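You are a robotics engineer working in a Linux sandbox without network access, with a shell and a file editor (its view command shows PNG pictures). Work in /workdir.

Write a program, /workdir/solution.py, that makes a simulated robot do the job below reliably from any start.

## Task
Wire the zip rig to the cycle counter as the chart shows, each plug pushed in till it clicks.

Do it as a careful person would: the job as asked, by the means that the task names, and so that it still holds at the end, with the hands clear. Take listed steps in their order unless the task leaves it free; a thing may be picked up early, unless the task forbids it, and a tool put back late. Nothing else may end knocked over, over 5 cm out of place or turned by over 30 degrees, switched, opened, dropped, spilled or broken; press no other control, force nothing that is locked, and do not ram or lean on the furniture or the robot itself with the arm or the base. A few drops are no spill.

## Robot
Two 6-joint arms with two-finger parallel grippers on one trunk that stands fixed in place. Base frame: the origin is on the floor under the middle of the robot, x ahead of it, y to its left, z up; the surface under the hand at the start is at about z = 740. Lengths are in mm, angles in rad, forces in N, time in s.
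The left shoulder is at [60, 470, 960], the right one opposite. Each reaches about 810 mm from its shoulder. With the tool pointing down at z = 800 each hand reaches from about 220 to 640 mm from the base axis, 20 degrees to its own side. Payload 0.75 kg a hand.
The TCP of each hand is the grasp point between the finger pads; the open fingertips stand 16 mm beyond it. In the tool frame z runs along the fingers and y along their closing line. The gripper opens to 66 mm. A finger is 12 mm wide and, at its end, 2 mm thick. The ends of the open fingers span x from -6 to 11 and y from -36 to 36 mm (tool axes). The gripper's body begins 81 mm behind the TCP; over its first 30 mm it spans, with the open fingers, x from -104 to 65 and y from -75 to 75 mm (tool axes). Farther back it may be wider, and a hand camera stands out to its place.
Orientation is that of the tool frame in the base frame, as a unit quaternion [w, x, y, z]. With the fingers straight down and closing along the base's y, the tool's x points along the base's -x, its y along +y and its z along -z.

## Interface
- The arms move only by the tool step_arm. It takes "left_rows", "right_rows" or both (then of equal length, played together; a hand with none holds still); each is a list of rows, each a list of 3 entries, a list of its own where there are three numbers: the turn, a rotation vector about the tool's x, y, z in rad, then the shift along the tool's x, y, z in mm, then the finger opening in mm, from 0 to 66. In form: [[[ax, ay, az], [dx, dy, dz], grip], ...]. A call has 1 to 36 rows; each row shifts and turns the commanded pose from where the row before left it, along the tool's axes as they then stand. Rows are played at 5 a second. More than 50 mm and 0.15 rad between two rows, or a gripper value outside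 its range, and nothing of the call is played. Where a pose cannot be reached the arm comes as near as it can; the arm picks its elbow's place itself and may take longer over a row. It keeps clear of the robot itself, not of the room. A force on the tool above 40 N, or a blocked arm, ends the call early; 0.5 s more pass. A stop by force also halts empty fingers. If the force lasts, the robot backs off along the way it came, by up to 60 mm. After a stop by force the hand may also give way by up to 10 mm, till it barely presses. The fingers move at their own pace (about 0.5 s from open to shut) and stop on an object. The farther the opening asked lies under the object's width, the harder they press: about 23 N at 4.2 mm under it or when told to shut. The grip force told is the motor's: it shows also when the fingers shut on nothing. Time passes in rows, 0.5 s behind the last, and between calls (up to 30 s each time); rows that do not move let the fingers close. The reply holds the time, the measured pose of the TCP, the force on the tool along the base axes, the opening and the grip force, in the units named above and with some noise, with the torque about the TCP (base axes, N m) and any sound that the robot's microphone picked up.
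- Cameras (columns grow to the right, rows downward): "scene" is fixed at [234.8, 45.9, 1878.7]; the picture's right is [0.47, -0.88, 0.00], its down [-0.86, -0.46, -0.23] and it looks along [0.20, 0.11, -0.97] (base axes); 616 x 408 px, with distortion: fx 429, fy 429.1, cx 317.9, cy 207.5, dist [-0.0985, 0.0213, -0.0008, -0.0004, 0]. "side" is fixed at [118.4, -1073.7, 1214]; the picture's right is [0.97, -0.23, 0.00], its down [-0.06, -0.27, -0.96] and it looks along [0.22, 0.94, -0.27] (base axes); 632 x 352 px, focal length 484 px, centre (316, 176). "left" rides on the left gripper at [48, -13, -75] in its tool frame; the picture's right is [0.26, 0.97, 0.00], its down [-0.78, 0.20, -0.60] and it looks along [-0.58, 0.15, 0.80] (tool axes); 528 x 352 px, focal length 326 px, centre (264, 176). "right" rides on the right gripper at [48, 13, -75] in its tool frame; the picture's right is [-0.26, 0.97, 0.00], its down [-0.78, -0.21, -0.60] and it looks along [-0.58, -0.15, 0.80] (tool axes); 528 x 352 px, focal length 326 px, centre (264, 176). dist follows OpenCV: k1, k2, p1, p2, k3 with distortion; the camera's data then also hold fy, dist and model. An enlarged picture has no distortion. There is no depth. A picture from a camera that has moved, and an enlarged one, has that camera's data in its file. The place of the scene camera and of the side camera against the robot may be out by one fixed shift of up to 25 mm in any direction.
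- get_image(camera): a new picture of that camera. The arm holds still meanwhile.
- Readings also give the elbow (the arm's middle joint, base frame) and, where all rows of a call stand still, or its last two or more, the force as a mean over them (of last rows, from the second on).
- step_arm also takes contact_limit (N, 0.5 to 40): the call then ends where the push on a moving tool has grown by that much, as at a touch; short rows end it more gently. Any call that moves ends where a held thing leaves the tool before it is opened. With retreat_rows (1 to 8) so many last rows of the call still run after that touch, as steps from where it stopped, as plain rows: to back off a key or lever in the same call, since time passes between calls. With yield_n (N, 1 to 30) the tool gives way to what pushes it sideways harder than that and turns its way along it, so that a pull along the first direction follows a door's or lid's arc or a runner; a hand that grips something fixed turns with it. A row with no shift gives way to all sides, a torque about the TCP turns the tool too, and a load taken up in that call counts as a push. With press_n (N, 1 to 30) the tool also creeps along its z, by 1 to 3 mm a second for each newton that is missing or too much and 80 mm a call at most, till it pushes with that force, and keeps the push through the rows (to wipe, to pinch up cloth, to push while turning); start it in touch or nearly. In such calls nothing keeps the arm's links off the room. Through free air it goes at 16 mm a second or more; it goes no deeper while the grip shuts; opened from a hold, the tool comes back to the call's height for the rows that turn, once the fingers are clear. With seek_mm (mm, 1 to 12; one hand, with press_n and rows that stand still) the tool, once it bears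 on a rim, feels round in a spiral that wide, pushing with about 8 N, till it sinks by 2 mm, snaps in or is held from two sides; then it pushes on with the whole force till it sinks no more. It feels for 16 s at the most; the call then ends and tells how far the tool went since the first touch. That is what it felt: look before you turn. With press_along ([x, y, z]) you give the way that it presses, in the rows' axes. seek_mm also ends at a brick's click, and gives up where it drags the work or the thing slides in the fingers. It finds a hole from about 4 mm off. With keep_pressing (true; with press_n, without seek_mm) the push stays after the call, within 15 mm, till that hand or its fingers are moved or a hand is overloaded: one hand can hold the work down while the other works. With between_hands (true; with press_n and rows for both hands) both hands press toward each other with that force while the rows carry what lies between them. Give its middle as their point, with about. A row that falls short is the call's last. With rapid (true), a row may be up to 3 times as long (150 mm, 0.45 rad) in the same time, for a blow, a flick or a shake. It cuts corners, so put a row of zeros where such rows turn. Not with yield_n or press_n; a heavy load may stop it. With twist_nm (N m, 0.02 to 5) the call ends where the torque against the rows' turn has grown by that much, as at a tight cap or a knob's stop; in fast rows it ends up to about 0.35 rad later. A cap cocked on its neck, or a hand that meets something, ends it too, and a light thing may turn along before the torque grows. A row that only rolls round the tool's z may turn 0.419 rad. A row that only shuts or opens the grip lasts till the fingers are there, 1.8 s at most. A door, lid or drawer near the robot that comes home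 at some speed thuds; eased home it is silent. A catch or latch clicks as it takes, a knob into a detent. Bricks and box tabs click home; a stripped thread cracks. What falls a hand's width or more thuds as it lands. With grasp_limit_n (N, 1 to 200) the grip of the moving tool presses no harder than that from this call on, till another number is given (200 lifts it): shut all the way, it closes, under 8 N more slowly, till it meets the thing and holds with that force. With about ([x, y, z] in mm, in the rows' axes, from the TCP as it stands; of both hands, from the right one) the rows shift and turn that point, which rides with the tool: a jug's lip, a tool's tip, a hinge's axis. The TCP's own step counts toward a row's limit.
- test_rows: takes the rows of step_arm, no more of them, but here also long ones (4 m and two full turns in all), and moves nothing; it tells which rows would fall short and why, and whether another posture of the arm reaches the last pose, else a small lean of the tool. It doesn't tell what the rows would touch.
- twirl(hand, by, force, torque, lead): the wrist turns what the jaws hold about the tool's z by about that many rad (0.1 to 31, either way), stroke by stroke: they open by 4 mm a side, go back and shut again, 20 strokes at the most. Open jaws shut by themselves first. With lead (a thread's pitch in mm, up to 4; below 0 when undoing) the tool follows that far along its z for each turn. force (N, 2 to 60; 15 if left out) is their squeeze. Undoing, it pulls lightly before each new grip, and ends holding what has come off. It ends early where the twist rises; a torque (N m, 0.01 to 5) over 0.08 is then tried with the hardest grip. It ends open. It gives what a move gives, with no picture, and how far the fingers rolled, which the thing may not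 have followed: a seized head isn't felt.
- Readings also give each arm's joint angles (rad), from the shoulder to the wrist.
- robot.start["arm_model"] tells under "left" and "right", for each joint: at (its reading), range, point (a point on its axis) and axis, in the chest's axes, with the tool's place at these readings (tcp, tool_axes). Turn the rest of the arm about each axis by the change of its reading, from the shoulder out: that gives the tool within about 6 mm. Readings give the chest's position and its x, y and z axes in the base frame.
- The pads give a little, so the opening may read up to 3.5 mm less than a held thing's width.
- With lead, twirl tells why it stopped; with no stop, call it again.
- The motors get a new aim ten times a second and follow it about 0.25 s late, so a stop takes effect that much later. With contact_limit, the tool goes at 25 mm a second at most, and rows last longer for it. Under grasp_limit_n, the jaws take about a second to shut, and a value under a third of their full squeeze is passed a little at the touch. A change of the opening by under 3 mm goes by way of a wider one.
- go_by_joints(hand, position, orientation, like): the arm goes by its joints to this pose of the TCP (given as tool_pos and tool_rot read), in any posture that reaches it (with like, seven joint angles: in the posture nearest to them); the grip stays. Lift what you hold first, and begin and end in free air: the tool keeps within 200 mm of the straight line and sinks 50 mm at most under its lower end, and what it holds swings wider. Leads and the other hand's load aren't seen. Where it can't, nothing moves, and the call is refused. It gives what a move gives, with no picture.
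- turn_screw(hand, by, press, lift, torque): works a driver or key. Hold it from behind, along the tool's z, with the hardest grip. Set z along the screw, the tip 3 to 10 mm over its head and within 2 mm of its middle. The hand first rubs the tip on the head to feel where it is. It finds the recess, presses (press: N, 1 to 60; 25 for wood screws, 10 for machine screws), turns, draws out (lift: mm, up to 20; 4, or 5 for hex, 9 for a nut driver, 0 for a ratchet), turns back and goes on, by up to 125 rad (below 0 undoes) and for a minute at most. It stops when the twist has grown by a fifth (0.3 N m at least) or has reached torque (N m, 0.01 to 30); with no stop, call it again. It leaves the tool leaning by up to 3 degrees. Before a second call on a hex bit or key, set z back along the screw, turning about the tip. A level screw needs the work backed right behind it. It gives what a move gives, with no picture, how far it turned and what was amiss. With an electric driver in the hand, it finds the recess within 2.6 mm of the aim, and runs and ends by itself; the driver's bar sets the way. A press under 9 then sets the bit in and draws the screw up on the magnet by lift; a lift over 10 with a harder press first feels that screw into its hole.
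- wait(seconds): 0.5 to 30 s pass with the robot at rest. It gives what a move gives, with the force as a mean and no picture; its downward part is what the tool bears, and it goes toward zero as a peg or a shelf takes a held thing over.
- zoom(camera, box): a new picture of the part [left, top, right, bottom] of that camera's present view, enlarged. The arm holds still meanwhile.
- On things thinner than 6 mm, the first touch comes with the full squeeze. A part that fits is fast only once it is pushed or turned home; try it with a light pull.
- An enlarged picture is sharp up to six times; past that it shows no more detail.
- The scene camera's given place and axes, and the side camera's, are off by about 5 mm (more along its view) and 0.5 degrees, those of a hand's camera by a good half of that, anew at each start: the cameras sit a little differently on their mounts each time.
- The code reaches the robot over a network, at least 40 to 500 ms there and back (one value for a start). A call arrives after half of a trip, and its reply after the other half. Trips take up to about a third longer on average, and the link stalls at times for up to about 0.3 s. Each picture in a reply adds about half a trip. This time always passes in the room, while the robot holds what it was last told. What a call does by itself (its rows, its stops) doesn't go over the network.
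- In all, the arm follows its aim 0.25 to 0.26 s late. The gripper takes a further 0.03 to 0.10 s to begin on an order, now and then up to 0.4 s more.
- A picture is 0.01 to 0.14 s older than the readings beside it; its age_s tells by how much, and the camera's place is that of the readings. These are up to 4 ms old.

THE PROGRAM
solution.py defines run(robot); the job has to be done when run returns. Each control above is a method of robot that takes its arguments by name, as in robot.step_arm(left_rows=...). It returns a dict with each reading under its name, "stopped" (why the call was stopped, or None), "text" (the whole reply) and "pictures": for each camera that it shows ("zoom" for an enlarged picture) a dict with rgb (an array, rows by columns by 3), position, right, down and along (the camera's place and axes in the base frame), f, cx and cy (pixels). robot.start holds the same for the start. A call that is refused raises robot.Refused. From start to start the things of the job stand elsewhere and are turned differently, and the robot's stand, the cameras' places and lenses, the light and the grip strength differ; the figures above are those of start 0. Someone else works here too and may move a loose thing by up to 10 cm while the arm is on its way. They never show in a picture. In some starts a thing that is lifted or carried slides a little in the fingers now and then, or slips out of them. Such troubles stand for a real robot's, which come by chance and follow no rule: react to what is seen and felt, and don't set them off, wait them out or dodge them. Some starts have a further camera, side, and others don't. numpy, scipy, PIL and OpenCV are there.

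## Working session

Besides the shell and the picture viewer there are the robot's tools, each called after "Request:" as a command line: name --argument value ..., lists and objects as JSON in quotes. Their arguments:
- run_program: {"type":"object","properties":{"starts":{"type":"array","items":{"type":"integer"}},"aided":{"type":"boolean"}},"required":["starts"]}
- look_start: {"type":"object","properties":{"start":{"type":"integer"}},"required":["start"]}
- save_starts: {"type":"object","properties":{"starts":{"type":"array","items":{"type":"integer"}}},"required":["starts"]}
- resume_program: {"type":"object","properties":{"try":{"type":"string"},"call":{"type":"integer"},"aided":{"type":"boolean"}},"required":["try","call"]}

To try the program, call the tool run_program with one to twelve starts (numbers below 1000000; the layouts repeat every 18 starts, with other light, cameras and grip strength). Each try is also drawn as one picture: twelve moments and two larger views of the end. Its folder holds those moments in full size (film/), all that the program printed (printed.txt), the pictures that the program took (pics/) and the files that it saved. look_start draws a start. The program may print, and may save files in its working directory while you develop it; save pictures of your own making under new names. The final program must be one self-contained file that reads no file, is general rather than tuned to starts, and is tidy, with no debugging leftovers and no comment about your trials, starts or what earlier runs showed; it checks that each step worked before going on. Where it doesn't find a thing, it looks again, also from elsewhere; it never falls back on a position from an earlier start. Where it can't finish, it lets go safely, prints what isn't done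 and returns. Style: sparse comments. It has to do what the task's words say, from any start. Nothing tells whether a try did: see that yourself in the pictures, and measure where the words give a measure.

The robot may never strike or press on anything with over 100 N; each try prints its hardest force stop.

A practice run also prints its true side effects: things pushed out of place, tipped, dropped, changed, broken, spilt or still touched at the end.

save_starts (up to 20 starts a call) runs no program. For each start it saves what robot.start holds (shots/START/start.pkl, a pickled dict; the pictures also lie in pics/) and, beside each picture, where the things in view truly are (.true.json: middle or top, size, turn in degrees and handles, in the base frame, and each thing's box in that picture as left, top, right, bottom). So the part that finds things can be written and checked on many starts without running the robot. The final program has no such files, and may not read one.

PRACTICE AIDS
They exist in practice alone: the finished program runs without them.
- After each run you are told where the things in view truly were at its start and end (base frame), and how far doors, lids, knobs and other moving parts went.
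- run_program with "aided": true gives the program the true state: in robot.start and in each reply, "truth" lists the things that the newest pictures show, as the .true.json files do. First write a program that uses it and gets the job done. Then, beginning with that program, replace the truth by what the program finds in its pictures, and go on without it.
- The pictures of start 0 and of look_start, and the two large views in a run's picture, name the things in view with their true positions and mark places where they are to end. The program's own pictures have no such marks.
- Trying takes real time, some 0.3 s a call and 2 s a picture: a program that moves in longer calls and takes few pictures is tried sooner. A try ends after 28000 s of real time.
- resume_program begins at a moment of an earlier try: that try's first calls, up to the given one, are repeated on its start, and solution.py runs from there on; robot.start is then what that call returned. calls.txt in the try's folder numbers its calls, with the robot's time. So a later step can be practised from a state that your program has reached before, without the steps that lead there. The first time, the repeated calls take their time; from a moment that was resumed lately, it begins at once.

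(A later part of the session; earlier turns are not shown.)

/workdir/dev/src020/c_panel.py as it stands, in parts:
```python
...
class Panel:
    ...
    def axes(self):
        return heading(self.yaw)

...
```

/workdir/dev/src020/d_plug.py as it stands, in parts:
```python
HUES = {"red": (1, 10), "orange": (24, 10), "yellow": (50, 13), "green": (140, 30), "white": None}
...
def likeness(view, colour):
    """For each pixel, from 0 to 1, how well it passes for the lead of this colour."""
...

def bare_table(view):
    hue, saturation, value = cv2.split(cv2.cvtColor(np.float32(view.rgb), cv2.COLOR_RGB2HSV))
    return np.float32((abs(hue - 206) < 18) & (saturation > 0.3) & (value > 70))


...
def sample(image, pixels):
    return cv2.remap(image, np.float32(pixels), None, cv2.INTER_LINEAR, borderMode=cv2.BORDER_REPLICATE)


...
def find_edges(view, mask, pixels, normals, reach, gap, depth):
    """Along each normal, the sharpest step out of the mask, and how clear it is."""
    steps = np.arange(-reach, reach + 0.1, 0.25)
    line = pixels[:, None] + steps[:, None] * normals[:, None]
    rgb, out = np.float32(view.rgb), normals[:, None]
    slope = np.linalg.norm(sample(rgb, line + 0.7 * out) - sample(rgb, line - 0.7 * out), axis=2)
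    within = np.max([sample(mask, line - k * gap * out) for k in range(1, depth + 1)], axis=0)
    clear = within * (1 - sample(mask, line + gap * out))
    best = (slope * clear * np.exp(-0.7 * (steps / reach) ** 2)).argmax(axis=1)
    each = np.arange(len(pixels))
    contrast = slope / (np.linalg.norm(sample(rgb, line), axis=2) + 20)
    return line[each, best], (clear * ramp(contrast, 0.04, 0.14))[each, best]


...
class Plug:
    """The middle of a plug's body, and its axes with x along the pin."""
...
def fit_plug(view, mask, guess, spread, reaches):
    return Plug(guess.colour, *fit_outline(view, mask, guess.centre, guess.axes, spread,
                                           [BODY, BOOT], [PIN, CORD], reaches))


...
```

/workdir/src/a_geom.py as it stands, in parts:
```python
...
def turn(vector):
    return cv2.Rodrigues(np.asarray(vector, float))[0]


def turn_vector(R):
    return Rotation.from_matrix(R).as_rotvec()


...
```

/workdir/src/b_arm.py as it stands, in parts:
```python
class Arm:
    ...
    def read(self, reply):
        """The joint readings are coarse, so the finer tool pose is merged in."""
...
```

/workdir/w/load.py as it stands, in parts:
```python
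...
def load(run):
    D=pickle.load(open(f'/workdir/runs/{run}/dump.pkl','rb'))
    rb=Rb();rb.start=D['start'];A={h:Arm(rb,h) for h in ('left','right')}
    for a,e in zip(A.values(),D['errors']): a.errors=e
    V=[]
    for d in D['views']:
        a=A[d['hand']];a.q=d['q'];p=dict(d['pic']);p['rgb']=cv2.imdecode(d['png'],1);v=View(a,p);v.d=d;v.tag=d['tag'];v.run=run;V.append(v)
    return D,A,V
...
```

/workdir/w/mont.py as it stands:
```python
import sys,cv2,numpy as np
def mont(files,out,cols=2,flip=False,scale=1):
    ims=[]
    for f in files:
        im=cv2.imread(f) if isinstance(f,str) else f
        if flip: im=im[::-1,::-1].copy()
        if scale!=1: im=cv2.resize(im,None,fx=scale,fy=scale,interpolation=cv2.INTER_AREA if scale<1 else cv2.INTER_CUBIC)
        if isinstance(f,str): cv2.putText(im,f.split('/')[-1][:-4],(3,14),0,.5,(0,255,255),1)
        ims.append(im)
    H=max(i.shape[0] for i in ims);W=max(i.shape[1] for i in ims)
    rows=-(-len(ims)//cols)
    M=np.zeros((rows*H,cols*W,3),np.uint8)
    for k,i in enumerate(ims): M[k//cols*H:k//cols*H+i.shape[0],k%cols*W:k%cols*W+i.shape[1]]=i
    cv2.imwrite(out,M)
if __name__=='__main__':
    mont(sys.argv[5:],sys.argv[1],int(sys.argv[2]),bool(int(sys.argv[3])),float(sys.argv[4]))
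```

```bash
cd /workdir && cat src/j_job.py src/k_run.py src/x_dbg.py; cat w/load.py w/brief.sh w/sv.py
```

```text
class Job:
    HELD = np.array([5, 1, 5, 0.03, 0.2, 0.03])

    def __init__(self, robot):
        self.troubles = Trouble, robot.Refused
        self.arms = self.left, self.right = Arm(robot, "left"), Arm(robot, "right")
        self.survey = Survey(self.arms)
        self.room = Room(self.survey.panels)
        self.planner = Planner(self.arms, self.room)
        self.out = self.held = None

    # Moving about

    def park(self, arm):
        p, R = np.array([280.0, 420 * arm.side, 1010]), attitude(0)
        if arm.pose()[0][2] < 900 and (path := self.planner.route(arm, p, R)):
            arm.follow(path)
        else:
            if arm.pose()[0][2] < 900:
                a, Ra = arm.pose()
                arm.move([np.clip(a[0], 280, 420), a[1], 930], Ra)
            arm.move(p, R, step=45)
        arm.synchronise()

    def use(self, arm):
        """Only one arm is over the table at a time."""
        if self.out not in (None, arm):
            self.park(self.out)
        self.out = arm
        if not arm.in_step:
            self.park(arm)

    def travel(self, arm, p, R, hold=None):
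        path = self.planner.route(arm, p, R, hold)
        if path is None:
            raise Trouble(f"the {arm.name} hand has no clear way")
        arm.follow(path)

    def visit(self, arm, poses):
        """A picture from the first of these poses that the arm gets to, or None."""
        for p, R in poses:
            if arm.reaches(p, R) and p[2] > 810:
                try:
                    self.use(arm)
                    if path := self.planner.route(arm, p, R):
                        arm.follow(path)
                        arm.grip(66)
                        return arm.view()
                except self.troubles as trouble:
                    print("On the way to a look:", trouble)
        return None

    # Looking

    def sight_sockets(self, arm, target, distance, inward, pitch, roll):
        view = self.visit(arm, [arm.viewpoint(np.array(target), distance, -inward * arm.side, pitch, roll * arm.side)])
        if view:
            self.survey.add(view)

    def find_panels(self):
        panels = self.survey.panels
        for (x, pitch), y in itertools.product(((570, 27), (570, 40), (510, 33)), (335, 25, 260, 100, 410, -50, 180, -130)):
            if len(panels) < 2 and not any(abs(panel.y - y) < 130 for panel in panels):
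                self.sight_sockets(self.left, (x, y, SOCKET_Z), 350, 0, pitch, 0)
        if len(panels) != 2:
            raise Trouble("the two rows of sockets weren't found")
        panels.sort(key=lambda panel: -panel.y)

    def calibrate(self, arm):
        """Sights the sockets from many sides, which shows how the arm and its camera are out."""
        left_box, right_box = self.survey.panels
        for way in ((250, -25, 35, 0), (250, 15, 25, 12), (280, 0, 35, 0), (290, -15, 25, 0), (300, 30, 40, 0), (320, 20, 30, 0)):
            if arm is self.left and self.survey.count(arm, left_box) < 3:
                self.sight_sockets(arm, left_box.middle, *way)
        for way in ((340, 0, 25, 0), (340, 15, 40, 12), (340, 30, 45, 0), (340, 30, 17, -12), (250, 45, 17, 0),
                    (250, 45, 40, -12), (250, 15, 25, -12), (250, 0, 17, 12), (300, -25, 35, 0)):
            self.sight_sockets(arm, right_box.middle, *way)
        for way in itertools.product((300, 380), (10, 35, -10), (22, 33), (0,)):
            if self.survey.count(arm, right_box) < 5:
                self.sight_sockets(arm, right_box.middle, *way)
        note("sightings", arm.name, self.survey.count(arm, left_box), self.survey.count(arm, right_box))  # DBG
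        if self.survey.count(arm) < 3:
            raise Trouble(f"the {arm.name} camera doesn't show the sockets")

    def read_chart(self):
        panels, labels = self.survey.panels, socket_labels(self.survey)
        middle = (panels[0].middle + panels[1].middle) / 2 + [150, 0, 170]
        for arm, shift, inward in itertools.product((self.right, self.left), (0, 70, -70), (20, 0)):
            view = self.visit(arm, [arm.viewpoint(middle + shift * Y, distance, -inward * arm.side, pitch, aside=(0.24, 0.085))
                                    for distance in (500, 470, 440) for pitch in (5, 15)])
            colours = view and read_chart(view, panels, labels)
            note("chart", arm.name, shift, inward, bool(view), colours)  # DBG
            if colours:
                self.room.sockets = [Socket(panels[i // 5], i % 5, colour) for i, colour in enumerate(colours)]
                return
        raise Trouble("the chart couldn't be read")

    def overlook(self, arm, x, y, twist=0):
        """Notes what lies round this place on the table."""
        sight = unit(np.array([0, 0, 16]) - arm.eye)
        target = np.array([max(x, 285), y, TABLE])
        turns = [attitude(twist - yaw * arm.side, tilt) for yaw in (15, 45) for tilt in (-22, -8, 8)]
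        view = self.visit(arm, [(target - R @ (arm.eye + distance * sight), R) for R in turns for distance in (350, 290)])
        if view:
            self.room.note(view)

    def sweep(self, *strips):
        """Places from which to look over these strips of the table."""
        for x, twist in strips:
            for arm in sorted(self.arms, key=lambda arm: arm is not self.out):
                for y in range(140, 620, 110) if arm is self.left else range(-30, -500, -110):
                    yield arm, x, y, twist * arm.side

    def see_hold(self, arm, hold, socket):
        """How the plug really sits in the fingers, and how far the socket lies from where it was taken to be."""
        guess = in_room(hold, *arm.pose())
        view = arm.close_view(np.r_[guess.centre + BOOT @ guess.axes.T, socket.mouth + RING @ socket.panel.axes.T])
        mask, fits = likeness(view, hold.colour), []
        for shift, pitch in itertools.product(((0, 0, 0), (7, 0, 0), (-7, 0, 0), (0, 0, -6)), (0, 0.3, -0.3)):
            start = Plug(hold.colour, guess.centre + guess.axes @ shift, guess.axes @ turn(Y * pitch))
            fits.append(fit_plug(view, mask, start, self.HELD, (5, 3, 2, 1, 0.6, 0.6)))
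            if fits[-1].score > 0.8:
                break
        plug = max(fits, key=lambda fit: fit.score)
        if plug.score < 0.5:
            raise Trouble("it isn't seen in the fingers")
        offset = ring_offset(view, socket.mouth, socket.panel.axes, plug)
        note("hold", plug.score, guess.axes.T @ (plug.centre - guess.centre), np.degrees(turn_vector(guess.axes.T @ plug.axes)), "ring", offset)  # DBG
        return in_tool(plug, view.tcp, view.tool), offset

    # Handling

    def approach(self, plug, socket):
        """Brings a hand over the plug, and returns the grip that it is to take."""
        for grip in self.planner.grips(plug, socket)[:20]:
            self.use(grip.arm)
            grip.arm.grip(grip.part.opening)
            p, R = tool_pose(levelled(plug), grip.hold)
            if path := self.planner.route(grip.arm, p - BACK_OFF * R[:, 2], R, then=[(p, R)]):
                grip.arm.follow(path)
                return grip
        raise Trouble("no hand gets to it")

    def grasp(self, grip, plug):
        arm = grip.arm
        arm.grip(BY_BODY.opening)
        view = arm.view()
        seen = fit_plug(view, likeness(view, plug.colour), plug, LYING * [1, 1, 2, 2, 2, 1], (8, 6, 4, 2, 1, 0.6))
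        self.room.forget(plug)
        note("pre", seen.score, seen.centre, seen.centre - plug.centre, seen.yaw - plug.yaw)  # DBG
        if seen.score < 0.55:
            raise Trouble("it isn't where it was seen")
        arm.grip(grip.part.opening)
        p, R = tool_pose(levelled(seen), grip.hold)
        arm.move(p - 20 * R[:, 2], R, step=10, within=1.5, tries=3)
        note("gap", gap_to_stand(arm, p, R, arm.opening))  # DBG
        arm.follow(arm.line(arm.q, arm.ik(p, R), 6), learn=False)
        note("down", R.T @ (arm.pose()[0] - p), arm.force)  # DBG
        if np.linalg.norm(arm.pose()[0] - p) > 6:
            raise Trouble("the fingers didn't get down beside it")
        self.close(arm, grip.part)
        self.held = grip.hold
        arm.move(p + 35 * Z, R, step=12)

    def close(self, arm, part):
        arm.grip(0)
        note("width", arm.width)  # DBG
        if not -3.5 < arm.width - part.width < 1.7:
            raise Trouble("the fingers didn't close on it alone")

    def let_go(self, arm):
        """Opens a little, and draws the fingers back along their length."""
        if arm.opening == 0:
            arm.grip(arm.width + 7)
        self.held = None
        p, R = arm.pose()
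        arm.move(p - BACK_OFF * R[:, 2], R, step=10)

    def lay_down(self, arm, spot):
        p, R = tool_pose(spot, self.held)
        self.travel(arm, p + 25 * Z, R, self.held)
        arm.follow(arm.line(arm.q, arm.ik(p + 1.5 * Z, R), 6), learn=False)
        note("laid", arm.pose()[0] - p, arm.width, arm.force)  # DBG
        self.let_go(arm)
        self.room.loose.append(spot)

    def plug_in(self, arm, socket):
        cost, socket.roll = self.planner.best_push(arm, squared(self.held), socket)
        if cost == np.inf:
            cost, socket.roll = self.planner.best_push(arm, squared(self.held), socket, spare=0.6)
        note("roll", socket.roll, cost)  # DBG
        self.held = squared(self.held)
        self.travel(arm, *tool_pose(socket.plug_at(Push.STAND_OFF, socket.roll), self.held), self.held)
        for _ in range(3):
            self.held, offset = self.see_hold(arm, self.held, socket)
            if self.planner.push_cost(arm, self.held, socket, socket.roll, spare=0.3) == np.inf:
                raise Trouble("it sits badly in the fingers")
            push = Push(arm, self.held, socket, offset)
            push.line_up()
            clicked = push.drive()
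            if clicked or socket.find_plug(arm.view()):
                self.let_go(arm)
                return self.make_sure(arm, socket, clicked)
            push.withdraw()
        raise Trouble("the pin doesn't go in")

    def make_sure(self, arm, socket, clicked):
        """With the hand just off a socket: looks how deep the plug sits, and pushes it again till it is home."""
        for pushes_left in (3, 2, 1, 0):
            plug = socket.find_plug(arm.view())
            depth = socket.depth(plug) if plug else 0
            socket.seated = depth > 26.5 and (clicked or not pushes_left) or clicked and not plug
            if socket.seated or not plug or not pushes_left:
                break
            push = Push(arm, hold_for(socket.colour), socket, plug.centre - socket.plug_at(depth).centre)
            p, R = push.pose(depth)
            arm.grip(BY_BODY.opening)
            arm.move(p - 20 * R[:, 2], R, step=10, within=1.5, tries=3)
            arm.follow(arm.line(arm.q, arm.ik(p, R), 6), learn=False)
            self.close(arm, BY_BODY)
            clicked = push.drive() or clicked and depth > 26.5
            self.let_go(arm)
        p, R = arm.pose()
        arm.move(p + 20 * Z, R)
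        if not socket.seated:
            raise Trouble("it isn't home")

    def recover(self, socket):
        """Sets down what is held, takes the hand off the table and looks what lies there."""
        arm = self.out
        try:
            if self.held and arm.width > 2:
                self.lay_down(arm, self.planner.free_spot(arm, in_room(self.held, *arm.pose()), self.held, socket))
        except self.troubles as trouble:
            print(f"{socket.colour} plug: {trouble}")
        x, y, z = arm.pose()[0]
        if arm.opening == 0 or z < 800:
            self.let_go(arm)
        self.overlook(arm, min(x, socket.panel.x - 90), y)

    def serve(self, plug, socket):
        self.overlook(self.left if plug.centre[1] > 60 else self.right, plug.centre[0] - 30, plug.centre[1])
        near = [p for p in self.room.plugs(plug.colour) if np.linalg.norm(p.centre - plug.centre) < 150]
        if not near:
            return
        plug = max(near, key=lambda p: p.score)
        grip = None
        try:
            grip = self.approach(plug, socket)
            note("grip", grip.arm.name, grip.part.at, np.degrees([np.arctan2(grip.hold.axes[2, 0], -grip.hold.axes[0, 0]), np.arcsin(grip.hold.axes[1, 2])]), grip.direct, grip.cost, "clutter", self.room.cluttered(plug, grip.part.flanks))  # DBG
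            spot = None if grip.direct else self.planner.free_spot(grip.arm, plug, grip.hold, socket)
            self.grasp(grip, plug)
            if spot:
                note("spot", spot.centre, spot.yaw)  # DBG
                self.lay_down(grip.arm, spot)
            else:
                self.plug_in(grip.arm, socket)
        except self.troubles as trouble:
            print(f"{socket.colour} plug: {trouble}")
            socket.failures.append(grip and grip.part)
            self.recover(socket)

    # The job

    def wire(self):
        strips = (285, 25), (470, 0), (380, -25), (285, -10), (540, 20)
        search = self.sweep(*strips)
        while self.room.open_sockets():
            if pair := self.planner.choose(self.out):
                plug, socket = pair
                socket.tries += 1
                note("==", socket.index, socket.colour, plug.centre, round(plug.yaw), socket.mouth)  # DBG
                try:
                    self.serve(plug, socket)
                except self.troubles as trouble:
                    print(f"{socket.colour} plug: {trouble}")
                if socket.tries in (4, 7) and not socket.seated:
                    for place in self.sweep((350, 15)):
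                        self.overlook(*place)
                search = self.sweep(*strips)
            elif place := next(search, None):
                self.overlook(*place)
            else:
                break

    def inspect(self):
        """Looks over both boxes, and closely at any plug that doesn't show as home. Tells whether all had held."""
        held = True
        for arm, panel in zip(self.arms, self.room.panels):
            view = self.visit(arm, [arm.viewpoint(panel.middle - 20 * X, distance, -inward * arm.side, 50)
                                    for inward in (0, 20, 35) for distance in (260, 300)])
            for socket in self.room.sockets:
                if view and socket.panel is panel and socket.seated:
                    plug = socket.find_plug(view)
                    if not plug or socket.depth(plug) < 26:
                        held &= self.revisit(socket)
        return held

    def revisit(self, socket):
        hold = hold_for(socket.colour)
        arm = min(self.arms, key=lambda arm: self.planner.push_cost(arm, hold, socket, socket.roll, spare=0.3))
        p, R = tool_pose(socket.plug_at(PIN_LENGTH, socket.roll), hold)
        note("revisit", socket.index, socket.colour)  # DBG
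        try:
            self.use(arm)
            arm.grip(BY_BODY.opening)
            self.travel(arm, p - BACK_OFF * R[:, 2], R)
            plug = socket.find_plug(arm.view())
            if not plug or socket.depth(plug) < 26.5:
                self.make_sure(arm, socket, clicked=False)
        except self.troubles as trouble:
            print(f"{socket.colour} plug: {trouble}")
            self.recover(socket)
        return socket.seated

    def work(self):
        for arm in (self.right, self.left):
            self.park(arm)
        self.find_panels()
        for arm in self.arms:
            self.calibrate(arm)
        self.read_chart()
        for place in self.sweep((285, 0)):
            self.overlook(*place)
        note([(p.colour, p.centre, round(p.yaw), round(p.score, 2)) for p in self.room.loose], self.survey.panels)  # DBG
        for _ in range(3):
            self.wire()
            if self.inspect():
                break

    def run(self):
        try:
            self.work()
        except self.troubles as trouble:
            print("Stopped:", trouble)
        try:
            if self.out:
                self.out.grip(max(self.out.opening, BY_BODY.opening))
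                self.park(self.out)
        except self.troubles as trouble:
            print("The hand isn't parked:", trouble)
        for socket in self.room.open_sockets():
            box = "left" if socket.panel is self.room.panels[0] else "right"
            print(f"Not done: the {socket.colour} lead isn't in socket {socket.index + 1} from the left on the {box} box.")
        if not self.room.sockets:
            print("Not done: no lead is plugged in.")
        elif not self.room.open_sockets():
            print("All ten plugs are home.")


def run(robot):
    Job(robot).run()


import pickle,time,traceback
np.set_printoptions(precision=1,suppress=True,linewidth=170)
SPY=[]
def note(*a): print('[%d]'%SPY[0].n,*[round(float(x),2) if isinstance(x,(float,np.floating)) else x for x in a])
class Spy:
    def __init__(s,robot):
        s.robot=robot;s.start=robot.start;s.Refused=robot.Refused;s.truth=robot.start.get('truth');s.n=0;s.t=0;s.last=robot.start;SPY[:]=[s]
    def __getattr__(s,name):
        f=getattr(s.robot,name)
        def g(**kw):
            r=f(**kw);s.n+=1;s.last=r;s.t=r.get('time_s',s.t)
            if name=='step_arm':
                ex=[l for l in r['text'].split('\n') if not l.startswith(('left_','right_','chest','time_s','left joints','right joints'))]
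                if ex: print('   [%d] >>'%s.n,' | '.join(ex))
            if r.get('truth'): s.truth=r['truth']
            return r
        return g
    def plugs(s,c=None): return [(t['name'][:-5],np.array(t['centre']),(t['yaw']+270)%360-180,t['tilt']) for t in (s.truth or []) if t['name'].endswith('plug') and c in (None,t['name'][:-5])]
VIEWS=[]
def _wrap(name):
    f=getattr(Arm,name)
    def g(self,*a):
        v=f(self,*a);r=self.robot.last
        import sys
        fr=sys._getframe(1);tag=fr.f_code.co_name
        if tag=='visit': tag=fr.f_back.f_code.co_name
        loc={k:dict(vars(x)) for k,x in fr.f_locals.items() if isinstance(x,Plug)}
        if 'socket' in fr.f_locals: loc['mouth']=fr.f_locals['socket'].mouth;loc['roll']=fr.f_locals['socket'].roll
        pic=dict(list(r['pictures'].values())[0]);png=cv2.imencode('.png',pic.pop('rgb'))[1]
        VIEWS.append(dict(n=self.robot.n,hand=self.name,q=v.q,pic=pic,png=png,truth=self.robot.plugs(),errors=self.errors.copy(),tag=tag,width=self.width,loc=loc))
        return v
    setattr(Arm,name,g)
_wrap('view');_wrap('close_view')
def run(robot):
    robot=Spy(robot);job=Job(robot)
    try: job.run()
    except Exception: traceback.print_exc(file=__import__('sys').stdout)
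    print('seated',[s.seated for s in job.room.sockets],'cpu',time.process_time())
    pickle.dump(dict(views=VIEWS,start=dict(robot.start),errors=[a.errors for a in job.arms],panels=[(p.x,p.y,p.yaw) for p in job.survey.panels],clutter=job.room.clutter,sockets=[(s.colour,s.roll,s.seated) for s in job.room.sockets]),open('dump.pkl','wb'))
import pickle,glob,sys
def source(*names):
    return ''.join(open(f).read() for n in names for f in sorted(glob.glob(f'/workdir/src/{n}_*.py')))
exec(source(*'abcdefghij'))
sys.path.insert(0,'/workdir/w')
from mont import mont
np.set_printoptions(precision=2,suppress=True,linewidth=200)
class Rb: pass
def load(run):
    D=pickle.load(open(f'/workdir/runs/{run}/dump.pkl','rb'))
    rb=Rb();rb.start=D['start'];A={h:Arm(rb,h) for h in ('left','right')}
    for a,e in zip(A.values(),D['errors']): a.errors=e
    V=[]
    for d in D['views']:
        a=A[d['hand']];a.q=d['q'];p=dict(d['pic']);p['rgb']=cv2.imdecode(d['png'],1);v=View(a,p);v.d=d;v.tag=d['tag'];v.run=run;V.append(v)
    return D,A,V
def bgr(v): return v.rgb[...,::-1].copy()
def note(*a): pass
grep -v "  aim\|ready\|in socket\|>> heard: snap\( | stops.*\)\?$\|>> stops so far" "$1/printed.txt" | sed 's/np.float64//g' | cut -c1-${2:-170}
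exec(open('/workdir/w/load.py').read())
D,A,V=load(sys.argv[1]);lo,hi=int(sys.argv[2]),int(sys.argv[3]);ims=[]
for v in V:
    if lo<=v.d['n']<=hi:
        im=cv2.rotate(bgr(v),cv2.ROTATE_180);cv2.putText(im,'%d %s'%(v.d['n'],v.tag),(3,16),0,.6,(0,255,255),2);ims.append(im)
        if len(sys.argv)>4: print(v.d['n'],[(c,np.round(p).tolist(),round(y),t) for c,p,y,t in v.d['truth'] if c==sys.argv[4]],'tcp',v.tcp,'w',v.d['width'])
mont(ims,'w/m.png',3)
```

```bash
cd /workdir && sh w/brief.sh runs/024_start10 200 | sed -n 1,90p; python3 w/sv.py 024_start10 160 215 red
```

```text
[44] sightings left 3 9
[68] sightings right 0 7
[71] chart right 0 20 True None
[71] chart right 0 0 False None
[74] chart right 70 20 True None
[74] chart right 70 0 False None
[77] chart right -70 20 True None
[80] chart right -70 0 True None
[85] chart left 0 20 True None
[88] chart left 0 0 True ['red', 'yellow', 'green', 'white', 'orange', 'yellow', 'white', 'red', 'orange', 'green']
[120] [('green', array([284.4, 321.1, 747. ]), 123, (0.94)), ('white', array([300.3, 485.7, 746.8]), 90, (0.94)), ('orange', array([416.6, 455. , 746.6]), 92, (1.0)), ('red', array([339.3, 498.1, 746.
[120] == 3 orange [ 434.6 -190.7  746.7] -90 [520.6 -70.1 780. ]
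[126] grip right 0 [30.  0.] True 1.47 clutter 0.0
[127] pre 0.94 [ 434.  -191.6  746.6] [-0.8 -0.6 -0.1] -0.6
[130] gap 182.78
[131] down [-0.1 -0.4 -0.8] [1.7 2.1 3.1]
[132] width 12.6
[133] roll 0 1.47
[136] hold 0.98 [-1.  -0.5  0.6] [ 0.1 -0.1 -1.3] ring [-0.   0.2  0.1]
[160] == 2 red [ 340.6 -147.7  746.7] -89 [520.1 -25.1 780. ]
[167] grip right 0 [30.  0.] True 1.65 clutter 0.0
[168] pre 0.84 [ 339.5 -149.9  745.9] [-1.  -2.2 -0.8] -1.58
[170] gap 93.24
[171] down [-0.3  0.2 -1.1] [0.6 2.  2.9]
[172] width 12.9
[173] roll 0 1.65
[176] hold 0.64 [ 28.   -2.6 -18.5] [ -3.8 -14.4   0.6] ring [ 0.   0.1 -0.4]
red plug: stopped in row 2 (right hand): the arm was blocked; the commanded pose is now the measured one
red plug: it isn't home
[208] == 2 red [476.8 -48.3 746.7] -18 [520.1 -25.1 780. ]
[214] grip right 0 [30.  0.] True 9.04 clutter 0.32
[215] pre 0.97 [476.1 -48.6 747.3] [-0.3 -0.2  0.5] -0.71
[218] gap 172.82
[219] down [ 1.1  2.5 -3.2] [-8.9 -8.5  4.9]
[220] width 13.1
[221] roll 0 1.65
red plug: stopped in row 4 (right hand): the force on the tool passed its limit at 40 N (the readings are from after the stop); the commanded pose is now the measured one
[226] laid [ 5.8  5.1 13.1] 12.8 [-0.5 -1.5  6.5]
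[235] == 1 white [ 282.8 -151.8  746.8] -108 [519.6  19.9 780. ]
[243] grip left 0 [30.  0.] True 1.77 clutter 0.0
[244] pre 0.78 [ 282.5 -157.4  747.6] [-1.9 -4.4  0.9] -0.5
[245] gap 24.23
[246] down [-0.7  3.  -1.5] [-7.3 18.4  3.2]
[247] width 12.6
[248] roll 0 1.77
[251] hold 0.97 [-1.7  0.  -2.1] [0.3 0.1 0.3] ring [-0.   0.6 -0.7]
[273] == 4 orange [416.6 455.  746.6] 92 [515.4 195.9 780. ]
[280] grip left 0 [30.  0.] True 1.04 clutter 0.02
[281] pre 1.0 [418.  459.6 746.2] [-0.2  2.  -0.6] 0.81
[283] gap 183.14
[284] down [ 0.5 -0.5 -0.4] [ 1.2 -1.8  4.4]
[285] width 12.8
[286] roll 0 1.04
[289] hold 0.96 [-0.3 -0.3 -0.7] [-0.4 -3.   0.7] ring [ 0.  -0.6 -0.4]
[312] == 0 red [342.  510.3 746.6] 89 [514.  375.9 780. ]
[319] grip left 0 [22.  0.] True 1.46 clutter 0.0
[320] pre 1.0 [341.8 513.5 745.2] [ 0.2  2.8 -1.5] 0.63
[321] gap 95.57
[322] down [-0.1  0.9 -0.9] [ 0.2 -1.2  4.5]
[323] width 13.2
[324] roll 10 1.19
[327] hold 0.91 [-0.2 -0.2 -1.8] [-0.8 -0.5  1.5] ring [-0.   0.6 -1.1]
[349] == 3 white [302.3 498.6 746.8] 87 [515.  240.9 780. ]
[356] grip left 0 [30.  0.] True 0.88 clutter 0.0
[357] pre 1.0 [302.1 489.1 745.9] [ 0.3  1.3 -0.8] 0.82
[359] gap 43.04
[360] down [ 1.2 -1.5 -0.9] [-1.4 -2.2  4.7]
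[361] width 13.0
[362] roll 0 0.88
[365] hold 0.91 [ 0.3 -0.6 -0.4] [-0.3 -0.7  0.3] ring [ 0.  -0.6 -0.4]
[386] == 2 green [284.4 321.1 747. ] 123 [514.7 285.9 780. ]
[393] grip left 0 [22.  8.] True 3.71 clutter 0.0
[394] pre 0.94 [243.3 330.6 744.8] [-0.3  1.6 -2.2] -0.03
[395] gap 4.54
[396] down [-0.3  1.2  0.3] [ 0.5 -3.   3.1]
[397] width 12.9
[398] roll 0 0.84
[401] hold 0.95 [-1.3  0.1 -1.4] [-0.1  1.2  0.2] ring [ 0.   0.5 -0.9]
[423] == 4 green [ 541.2 -192.2  746.7] -71 [ 521.2 -115.1  780. ]
[432] grip right 0 [-10.   8.] False 10.27 clutter 0.06
[433] pre 1.0 [ 528.  -196.6  750.4] [-2.1 -0.9  3.2] 3.32
[436] gap 270.52
[437] down [ 0.3  1.6 -2.4] [-6.6 -3.8  3.9]
[438] width 12.9
[439] spot [ 405.  -195.7  747. ] -67.95
[442] laid [0.8 1.1 6.4] 12.9 [-1.  -0.6 10.6]
[444] == 4 green [ 405.  -195.7  747. ] -68 [ 521.2 -115.1  780. ]
[451] grip right 0 [30.  0.] True 1.3 clutter 0.0
[452] pre 0.91 [ 413.3 -209.6  747.8] [-2.9 -1.7  0.9] 3.23
[453] gap 174.39
164 [('red', [351.0, 508.0, 747.0], 89, 90), ('red', [341.0, -158.0, 747.0], -91, 90)] tcp [ 279.63 -120.58 1000.07] w 65.6
168 [('red', [351.0, 508.0, 747.0], 89, 90), ('red', [341.0, -158.0, 747.0], -91, 90)] tcp [ 339.68 -123.55  791.83] w 23.1
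176 [('red', [352.0, 522.0, 747.0], 89, 90), ('red', [462.0, -27.0, 780.0], 0, 90)] tcp [446.97 -26.75 793.22] w 12.9
198 [('red', [352.0, 522.0, 747.0], 89, 90), ('red', [487.0, -24.0, 800.0], 0, 76)] tcp [475.51 -24.41 815.74] w 12.9
201 [('red', [352.0, 523.0, 747.0], 89, 90), ('red', [487.0, -51.0, 747.0], -18, 90)] tcp [470.67 -25.12 868.58] w 19.4
208 [('red', [352.0, 523.0, 747.0], 89, 90), ('red', [487.0, -51.0, 747.0], -18, 90)] tcp [364.56 -12.76 928.91] w 65.7
211 [('red', [352.0, 523.0, 747.0], 89, 90), ('red', [487.0, -51.0, 747.0], -18, 90)] tcp [359.94 -38.76 985.56] w 65.7
215 [('red', [352.0, 523.0, 747.0], 89, 90), ('red', [487.0, -51.0, 747.0], -18, 90)] tcp [452.34 -40.07 795.37] w 23.0
```

View /workdir/w/m.png

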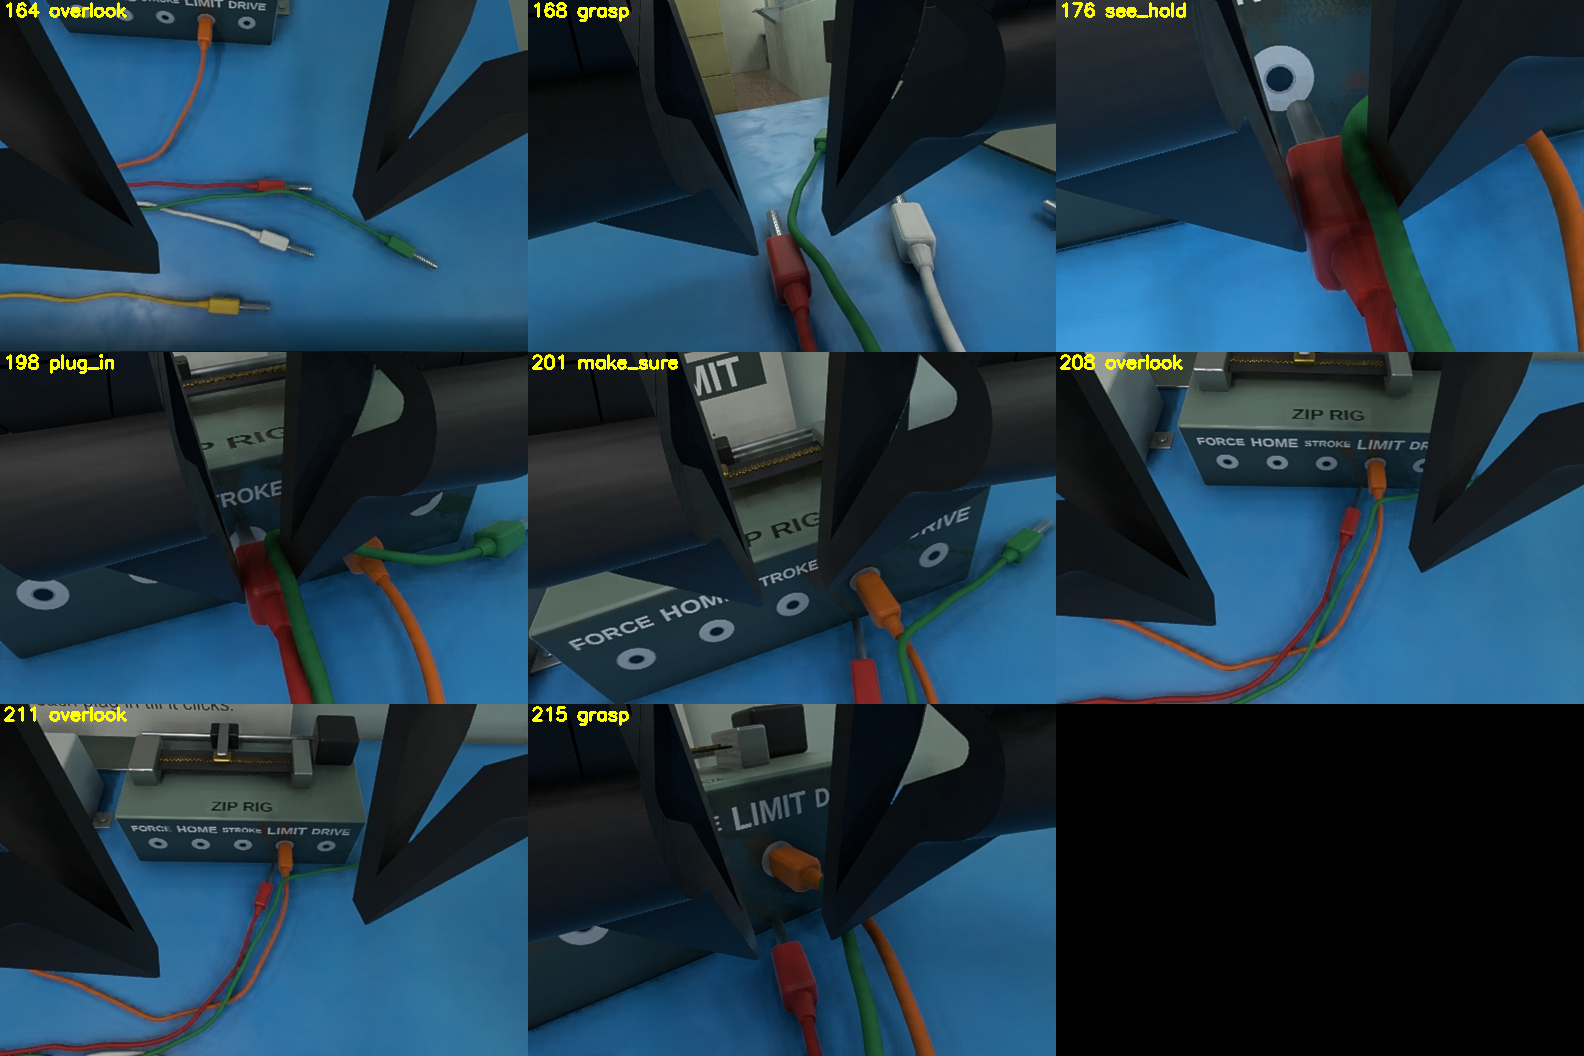

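```bash
cd /workdir && python3 - <<'E'
import re
p='src/d_plug.py';s=open(p).read()
s=s.replace('''def bare_table(view):''','''def other_leads(view, colour):
    others = np.max([likeness(view, other) for other in HUES if other != colour], axis=0)
    return cv2.morphologyEx(others * (likeness(view, colour) < others), cv2.MORPH_OPEN, np.ones((3, 3)))


def lead_mask(view, colour):
    """Positive on this lead, and negative on the others, which may hide its outline."""
    return likeness(view, colour) - other_leads(view, colour)


def bare_table(view):''')
s=s.replace('''    clear = within * (1 - sample(mask, line + gap * out))''','''    clear = np.maximum(within, 0) * (1 - abs(sample(mask, line + gap * out)))''')
open(p,'w').write(s)
E
cat > w/h1.py <<'E'
exec(open('/workdir/w/load.py').read())
import time
HELD=np.array([5,1,5,0.03,0.2,0.03])
def run(view,guess,mask,reaches=(5,3,2,1,.6,.6)):
    fits=[]
    for shift, pitch in itertools.product(((0, 0, 0), (7, 0, 0), (-7, 0, 0), (0, 0, -6)), (0, 0.3, -0.3)):
        start = Plug(guess.colour, guess.centre + guess.axes @ shift, guess.axes @ turn(Y * pitch))
        fits.append(fit_plug(view, mask, start, HELD, reaches))
        if fits[-1].score>.8: break
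    return fits
def d(g,f): return '%.2f %s %s'%(f.score,np.round(g.axes.T@(f.centre-g.centre),1),np.round(np.degrees(turn_vector(g.axes.T@f.axes)),1))
for r in sys.argv[1:]:
    D,A,V=load(r)
    for v in V:
        if v.tag=='see_hold':
            g=Plug(**v.d['loc']['guess'])
            a=run(v,g,likeness(v,g.colour));b=run(v,g,lead_mask(v,g.colour))
            print(r,v.d['n'],g.colour,len(a),d(g,max(a,key=lambda f:f.score)),'|',len(b),d(g,max(b,key=lambda f:f.score)))
            if len(b)>1:
                for f in b: print('     ',d(g,f))
E
python3 w/h1.py 024_start1 024_start10 024_start13 024_start16
```

```text
024_start1 111 orange 1 0.85 [1.7 0.  0.4] [-0.2 -0.2  0.3] | 1 0.85 [1.7 0.  0.4] [-0.2 -0.1  0.3]
024_start1 150 green 1 0.81 [ 2.8  1.5 -3.5] [ 1.6 -1.   0.7] | 1 0.81 [ 2.8  1.5 -3.5] [ 1.6 -1.   0.7]
024_start1 191 white 8 0.80 [ 2.5 -0.2 -1.3] [0.3 0.4 1.3] | 8 0.80 [ 2.5 -0.2 -1.3] [0.3 0.4 1.3]
      0.77 [ 2.6 -0.2 -1.3] [0.2 0.3 1.3]
      0.76 [ 2.4 -0.3 -1.2] [-0.   0.4  1.2]
      0.78 [ 2.7 -0.2 -1.4] [0.1 0.2 1.3]
      0.76 [ 2.6 -0.2 -1.3] [0.2 0.4 1.2]
      0.79 [ 2.9 -0.1 -1.5] [ 0.  -0.   1.2]
      0.76 [ 2.9 -0.2 -1.5] [ 0.  -0.   1.1]
      0.80 [ 2.7 -0.2 -1.4] [0.2 0.3 1.3]
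      0.80 [ 2.5 -0.2 -1.3] [0.3 0.4 1.3]
024_start1 229 red 2 0.83 [ 0.9 -0.  -1.3] [-0.3  0.1  0.4] | 2 0.83 [ 1.   0.  -1.4] [-0.3 -0.   0.4]
      0.76 [ 1.2  0.1 -1.5] [-0.2 -0.3  0.4]
      0.83 [ 1.   0.  -1.4] [-0.3 -0.   0.4]
024_start1 272 green 1 0.90 [ 1.5  0.  -0.4] [ 0.2 -3.3 -0.8] | 1 0.90 [ 1.5  0.  -0.4] [ 0.2 -3.3 -0.8]
024_start1 311 orange 1 0.94 [-0.2 -0.4 -1.2] [ 0.1 -3.1 -0.7] | 1 0.93 [-0.3 -0.4 -1.1] [ 0.2 -3.  -0.6]
024_start1 352 red 12 0.77 [ 1.3 -0.4 -1.1] [-0.5 -1.3 -0.4] | 7 0.82 [ 1.1 -0.4 -1. ] [-0.5 -1.  -0.4]
      0.76 [ 1.2 -0.4 -1.1] [-0.5 -1.1 -0.4]
      0.69 [ 2.5 -0.6 -1.6] [-0.4 -0.6  0.3]
      0.74 [ 1.3 -0.4 -1.1] [-0.3 -1.3 -0.4]
      0.74 [ 1.5 -0.5 -1.3] [-0.4 -1.5 -0.4]
      0.58 [ 3.3 -0.7 -1.1] [-1.   3.9  0.7]
      0.74 [ 1.6 -0.5 -1.4] [-0.2 -1.8 -0.4]
      0.82 [ 1.1 -0.4 -1. ] [-0.5 -1.  -0.4]
024_start1 391 white 12 0.76 [-0.   0.   1.2] [-0.8 -1.  -0.2] | 12 0.76 [-0.   0.   1.2] [-0.8 -1.  -0.2]
      0.72 [0.  0.  1.2] [-0.7 -1.2 -0.1]
      0.72 [-0.   0.   1.2] [-0.6 -1.  -0.1]
      0.74 [0.1 0.  1.1] [-0.7 -1.4 -0.1]
      0.71 [0.2 0.  1.1] [-0.8 -1.3 -0.1]
      0.41 [ 3.4 -0.2  0.8] [-0.5  4.  -1.1]
      0.73 [ 0.2 -0.   1.1] [-0.7 -1.3 -0.1]
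      0.76 [-0.   0.   1.2] [-0.8 -1.  -0.2]
      0.74 [-0.2  0.1  1.4] [-0.8 -0.7 -0.2]
      0.76 [-0.   0.   1.2] [-0.7 -1.2 -0.1]
      0.54 [ 6.3 -1.6 -3. ] [-1.8 -7.2 -0.9]
      0.51 [ 6.1 -1.7 -3.5] [-1.3 -2.2 -1.6]
      0.73 [0.1 0.  1.1] [-0.6 -1.3 -0.1]
024_start1 428 yellow 1 0.97 [-0.   0.2  1.4] [-0.3  1.6 -1.3] | 1 0.97 [-0.   0.2  1.4] [-0.2  1.5 -1.3]
024_start1 489 yellow 1 0.86 [-0.3 -0.4  1. ] [1.4 0.1 1.8] | 1 0.86 [-0.2 -0.4  1. ] [1.4 0.2 1.8]
024_start10 136 orange 1 0.98 [-1.  -0.5  0.6] [ 0.1 -0.1 -1.3] | 1 1.00 [-1.  -0.5  0.6] [ 0.  -0.1 -1.4]
024_start10 176 red 12 0.64 [ 28.   -2.6 -18.5] [ -3.8 -14.4   0.6] | 12 0.54 [ 25.5  -2.  -15.9] [-3.1 -4.6 -1.2]
      0.42 [ 22.1  -1.9 -13.9] [-2.8 -4.8 -1.2]
      0.41 [ 19.4  -1.1 -11.5] [-1.8  2.2 -2.1]
      0.49 [ 23.1  -1.9 -15. ] [-2.4 -6.  -0.3]
      0.54 [ 25.5  -2.  -15.9] [-3.1 -4.6 -1.2]
      0.49 [ 24.7  -1.8 -13.9] [-2.2  2.8 -1.9]
      0.51 [ 26.   -2.2 -16.6] [-3.6 -7.4 -0.6]
      0.39 [ 4.  -0.8 -3.7] [-1.6  1.1 -1.4]
      0.38 [16.5 -1.1 -9.9] [ 0.4  2.1 -1.9]
      0.40 [ 3.9 -0.9 -3.9] [-1.3 -0.5 -0.8]
      0.49 [ 24.3  -1.9 -15.6] [-3.2 -5.5 -0.4]
      0.41 [ 16.   -0.8 -13.3] [-1.7 13.1 -2.5]
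      0.40 [ 20.   -2.1 -14.4] [ -1.6 -12.4   1.7]
024_start10 251 white 1 0.97 [-1.7  0.  -2.1] [0.3 0.1 0.3] | 1 0.97 [-1.7  0.  -2.1] [0.3 0.1 0.3]
024_start10 289 orange 1 0.96 [-0.3 -0.3 -0.7] [-0.4 -3.   0.7] | 1 0.97 [-0.2 -0.3 -0.8] [-0.2 -3.1  0.7]
024_start10 327 red 1 0.91 [-0.2 -0.2 -1.8] [-0.8 -0.5  1.5] | 1 0.91 [-0.2 -0.2 -1.8] [-0.8 -0.5  1.5]
024_start10 365 white 1 0.91 [ 0.3 -0.6 -0.4] [-0.3 -0.7  0.3] | 1 0.91 [ 0.3 -0.6 -0.4] [-0.3 -0.7  0.3]
024_start10 401 green 1 0.95 [-1.3  0.1 -1.4] [-0.1  1.2  0.2] | 1 0.95 [-1.3  0.1 -1.4] [-0.1  1.2  0.2]
024_start10 459 green 1 0.86 [-2.9 -0.8  1.2] [ 0.5  8.2 -0.3] | 1 0.86 [-2.9 -0.8  1.2] [ 0.5  8.2 -0.3]
024_start10 497 red 1 0.82 [ 1.6 -0.6  0.1] [-0.7  0.5 -1.2] | 1 0.82 [ 1.6 -0.6  0.1] [-0.7  0.5 -1.2]
024_start10 536 yellow 1 0.92 [-1.3 -0.4 -1.1] [ 0.2  1.3 -0.6] | 1 0.92 [-1.3 -0.4 -1.1] [ 0.2  1.3 -0.6]
024_start10 595 yellow 1 0.92 [ 0.9 -0.1 -0.6] [-0.4  0.5  0.2] | 1 0.92 [ 0.9 -0.1 -0.6] [-0.4  0.5  0.2]
024_start13 114 green 1 0.93 [ 0.6 -0.4 -3.5] [-0.4  0.2  1. ] | 1 0.93 [ 0.6 -0.4 -3.5] [-0.4  0.2  1. ]
024_start13 155 orange 1 0.91 [ 2.8 -0.5 -3.4] [-0.1 -0.6  0.9] | 1 0.91 [ 2.8 -0.5 -3.3] [-0.1 -0.5  0.9]
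024_start13 194 red 1 0.84 [ 0.9 -0.2 -2.3] [ 0.3 -0.5  0.8] | 1 0.82 [ 0.8 -0.3 -2.2] [ 0.2 -0.5  0.8]
024_start13 237 orange 1 0.95 [-0.8 -1.   0.9] [ 0.3  1.1 -1. ] | 1 0.95 [-0.8 -1.   1. ] [ 0.3  1.3 -1. ]
024_start13 278 green 1 0.91 [-1.2 -1.1  0.1] [ 0.5 -1.   0.3] | 1 0.91 [-1.2 -1.1  0.1] [ 0.6 -1.   0.3]
024_start13 320 red 12 0.78 [-0.1 -1.6 -1.8] [-1.  -3.4 -1.7] | 12 0.75 [-0.8 -1.5 -1.1] [-1.7 -0.8 -2.1]
      0.69 [ 0.2 -1.7 -2. ] [-1.1 -3.2 -1.7]
      0.71 [-2.  -1.1 -0.3] [-0.4 -0.1 -1.8]
      0.71 [ 0.3 -1.7 -2.1] [-0.9 -3.5 -1.7]
      0.65 [-1.8 -1.1 -0.5] [-0.1 -0.7 -1.7]
      0.56 [ 3.  -1.9 -1.4] [-1.3  7.  -1.9]
      0.63 [ 0.2 -1.7 -1.9] [-1.2 -2.6 -1.8]
      0.69 [-2.  -1.1 -0.4] [-0.1 -0.5 -1.7]
      0.75 [-0.8 -1.5 -1.1] [-1.7 -0.8 -2.1]
      0.66 [-1.7 -1.2 -0.7] [-0.3 -1.1 -1.7]
      0.70 [ 0.5 -1.8 -2.2] [-1.2 -3.3 -1.7]
      0.69 [ 0.1 -1.7 -1.6] [-2.  -0.8 -1.9]
      0.67 [ 0.5 -1.8 -2.2] [-0.9 -3.9 -1.6]
024_start13 361 white 1 0.91 [ 2.4 -1.  -1.1] [ 0.1 -0.5  1.5] | 1 0.91 [ 2.4 -1.  -1.1] [ 0.1 -0.5  1.5]
024_start13 437 white 12 0.75 [-1.9 -1.3 -0.6] [ 0.  -1.4  0.3] | 12 0.74 [-1.9 -1.3 -0.6] [ 0.  -1.3  0.3]
      0.70 [-1.8 -1.3 -0.7] [ 0.2 -1.5  0.4]
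      0.72 [-1.9 -1.3 -0.6] [ 0.1 -1.3  0.3]
      0.69 [-1.8 -1.3 -0.7] [ 0.1 -1.5  0.4]
      0.69 [-1.7 -1.3 -0.7] [ 0.  -1.5  0.3]
      0.50 [ 7.5 -1.6 -1.9] [-0.9 14.4 -2.6]
      0.69 [-1.6 -1.3 -0.8] [ 0.2 -1.8  0.4]
      0.74 [-1.9 -1.3 -0.6] [ 0.  -1.3  0.3]
      0.74 [-2.3 -1.2 -0.4] [-0.1 -0.8  0.2]
      0.74 [-1.8 -1.3 -0.7] [ 0.1 -1.5  0.3]
      0.68 [-1.7 -1.3 -0.7] [ 0.1 -1.5  0.3]
      0.63 [ 2.7 -3.5 -6.1] [-0.5  5.8 -4.5]
      0.68 [-1.7 -1.3 -0.7] [ 0.2 -1.7  0.4]
024_start13 475 yellow 1 0.91 [-1.1 -0.4 -1.2] [ 2.   1.5 -0.9] | 1 0.91 [-1.  -0.5 -1.3] [ 1.5  1.5 -1. ]
024_start13 514 yellow 1 0.99 [-1.  -0.7  0.3] [-0.2  0.9  1. ] | 1 0.99 [-0.9 -0.7  0.3] [-0.1  0.8  1. ]
024_start16 126 green 1 0.96 [ 0.3  0.3 -2.5] [ 0.6 -2.6  0.7] | 1 0.96 [ 0.3  0.3 -2.5] [ 0.6 -2.6  0.7]
024_start16 165 orange 1 0.93 [ 2.5  0.6 -2.5] [-0.3 -0.4  0.2] | 1 0.94 [ 2.5  0.6 -2.5] [-0.3 -0.4  0.2]
024_start16 204 white 1 0.82 [ 2.8  0.2 -0.4] [ 0.5 -0.1  0.6] | 1 0.82 [ 2.8  0.2 -0.4] [ 0.5 -0.1  0.6]
024_start16 245 orange 1 0.89 [ 2.4 -1.6 -3.3] [ 0.3 -0.3 -0.8] | 1 0.89 [ 2.6 -1.6 -3.4] [ 0.5 -0.5 -0.6]
024_start16 282 green 1 0.97 [ 0.6 -1.  -2.3] [ 0.   0.3 -1.6] | 1 0.97 [ 0.6 -1.  -2.3] [ 0.   0.3 -1.6]
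024_start16 340 red 12 0.75 [ 1.9 -1.5 -1.9] [-0.9  5.  -1.4] | 12 0.75 [ 1.8 -1.5 -1.8] [-1.3  5.1 -1.4]
      0.73 [ 1.7 -1.5 -1.8] [-0.8  4.6 -1.1]
      0.73 [ 1.5 -1.5 -1.7] [-1.7  5.3 -1.5]
      0.75 [ 1.8 -1.5 -1.9] [-0.6  4.4 -1.1]
      0.75 [ 2.  -1.5 -2. ] [-0.6  4.4 -1. ]
      0.70 [ 3.4 -1.6 -2.1] [-1.2  7.4 -1.8]
      0.73 [ 2.2 -1.6 -2.1] [-0.6  4.  -1. ]
      0.73 [ 1.6 -1.5 -1.9] [-0.9  4.5 -1.1]
      0.75 [ 1.5 -1.5 -1.8] [-1.1  4.8 -1.2]
      0.73 [ 1.5 -1.5 -1.8] [-1.   4.6 -1.1]
      0.71 [ 1.8 -1.5 -1.9] [-0.6  4.5 -1.1]
      0.75 [ 1.8 -1.5 -1.8] [-1.3  5.1 -1.4]
      0.74 [ 2.1 -1.6 -2.1] [-0.5  4.  -1. ]
024_start16 395 white 12 0.67 [ 3.1 -1.3 -2.4] [0.6 0.4 0.3] | 12 0.67 [ 3.1 -1.3 -2.4] [0.6 0.4 0.3]
      0.67 [ 2.9 -1.3 -2.4] [0.4 0.5 0.1]
      0.67 [ 2.7 -1.2 -2.2] [0.4 0.8 0.1]
      0.66 [ 2.9 -1.2 -2.3] [0.5 0.6 0.2]
      0.66 [ 3.  -1.2 -2.4] [0.5 0.6 0.2]
      0.58 [ 9.2 -1.8 -3.7] [-0.9  7.8 -2.4]
      0.67 [ 3.1 -1.3 -2.4] [0.6 0.4 0.3]
      0.63 [ 2.5 -1.1 -2.1] [0.4 0.9 0.1]
      0.66 [ 2.3 -1.1 -2. ] [0.1 1.3 0.1]
      0.67 [ 2.8 -1.2 -2.3] [0.4 0.5 0.1]
      0.66 [ 2.9 -1.2 -2.3] [0.5 0.6 0.3]
      0.65 [ 3.1 -1.3 -2.5] [0.5 0.4 0.2]
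      0.62 [ 3.4 -1.4 -2.6] [0.5 0.3 0.2]
024_start16 434 red 1 0.97 [-0.2 -0.2 -1. ] [-0.6  1.8  1. ] | 1 0.97 [-0.3 -0.2 -0.9] [-0.5  2.   1. ]
024_start16 515 yellow 1 0.91 [ 0.8  0.2 -0.6] [-1.   0.5  0.9] | 1 0.87 [ 0.8  0.2 -0.6] [-1.1  0.4  0.8]
024_start16 559 yellow 1 1.00 [ 0.6 -1.2 -1.9] [-1.   0.9 -0.5] | 1 0.97 [ 0.5 -1.2 -1.8] [-0.8  1.  -0.5]
```

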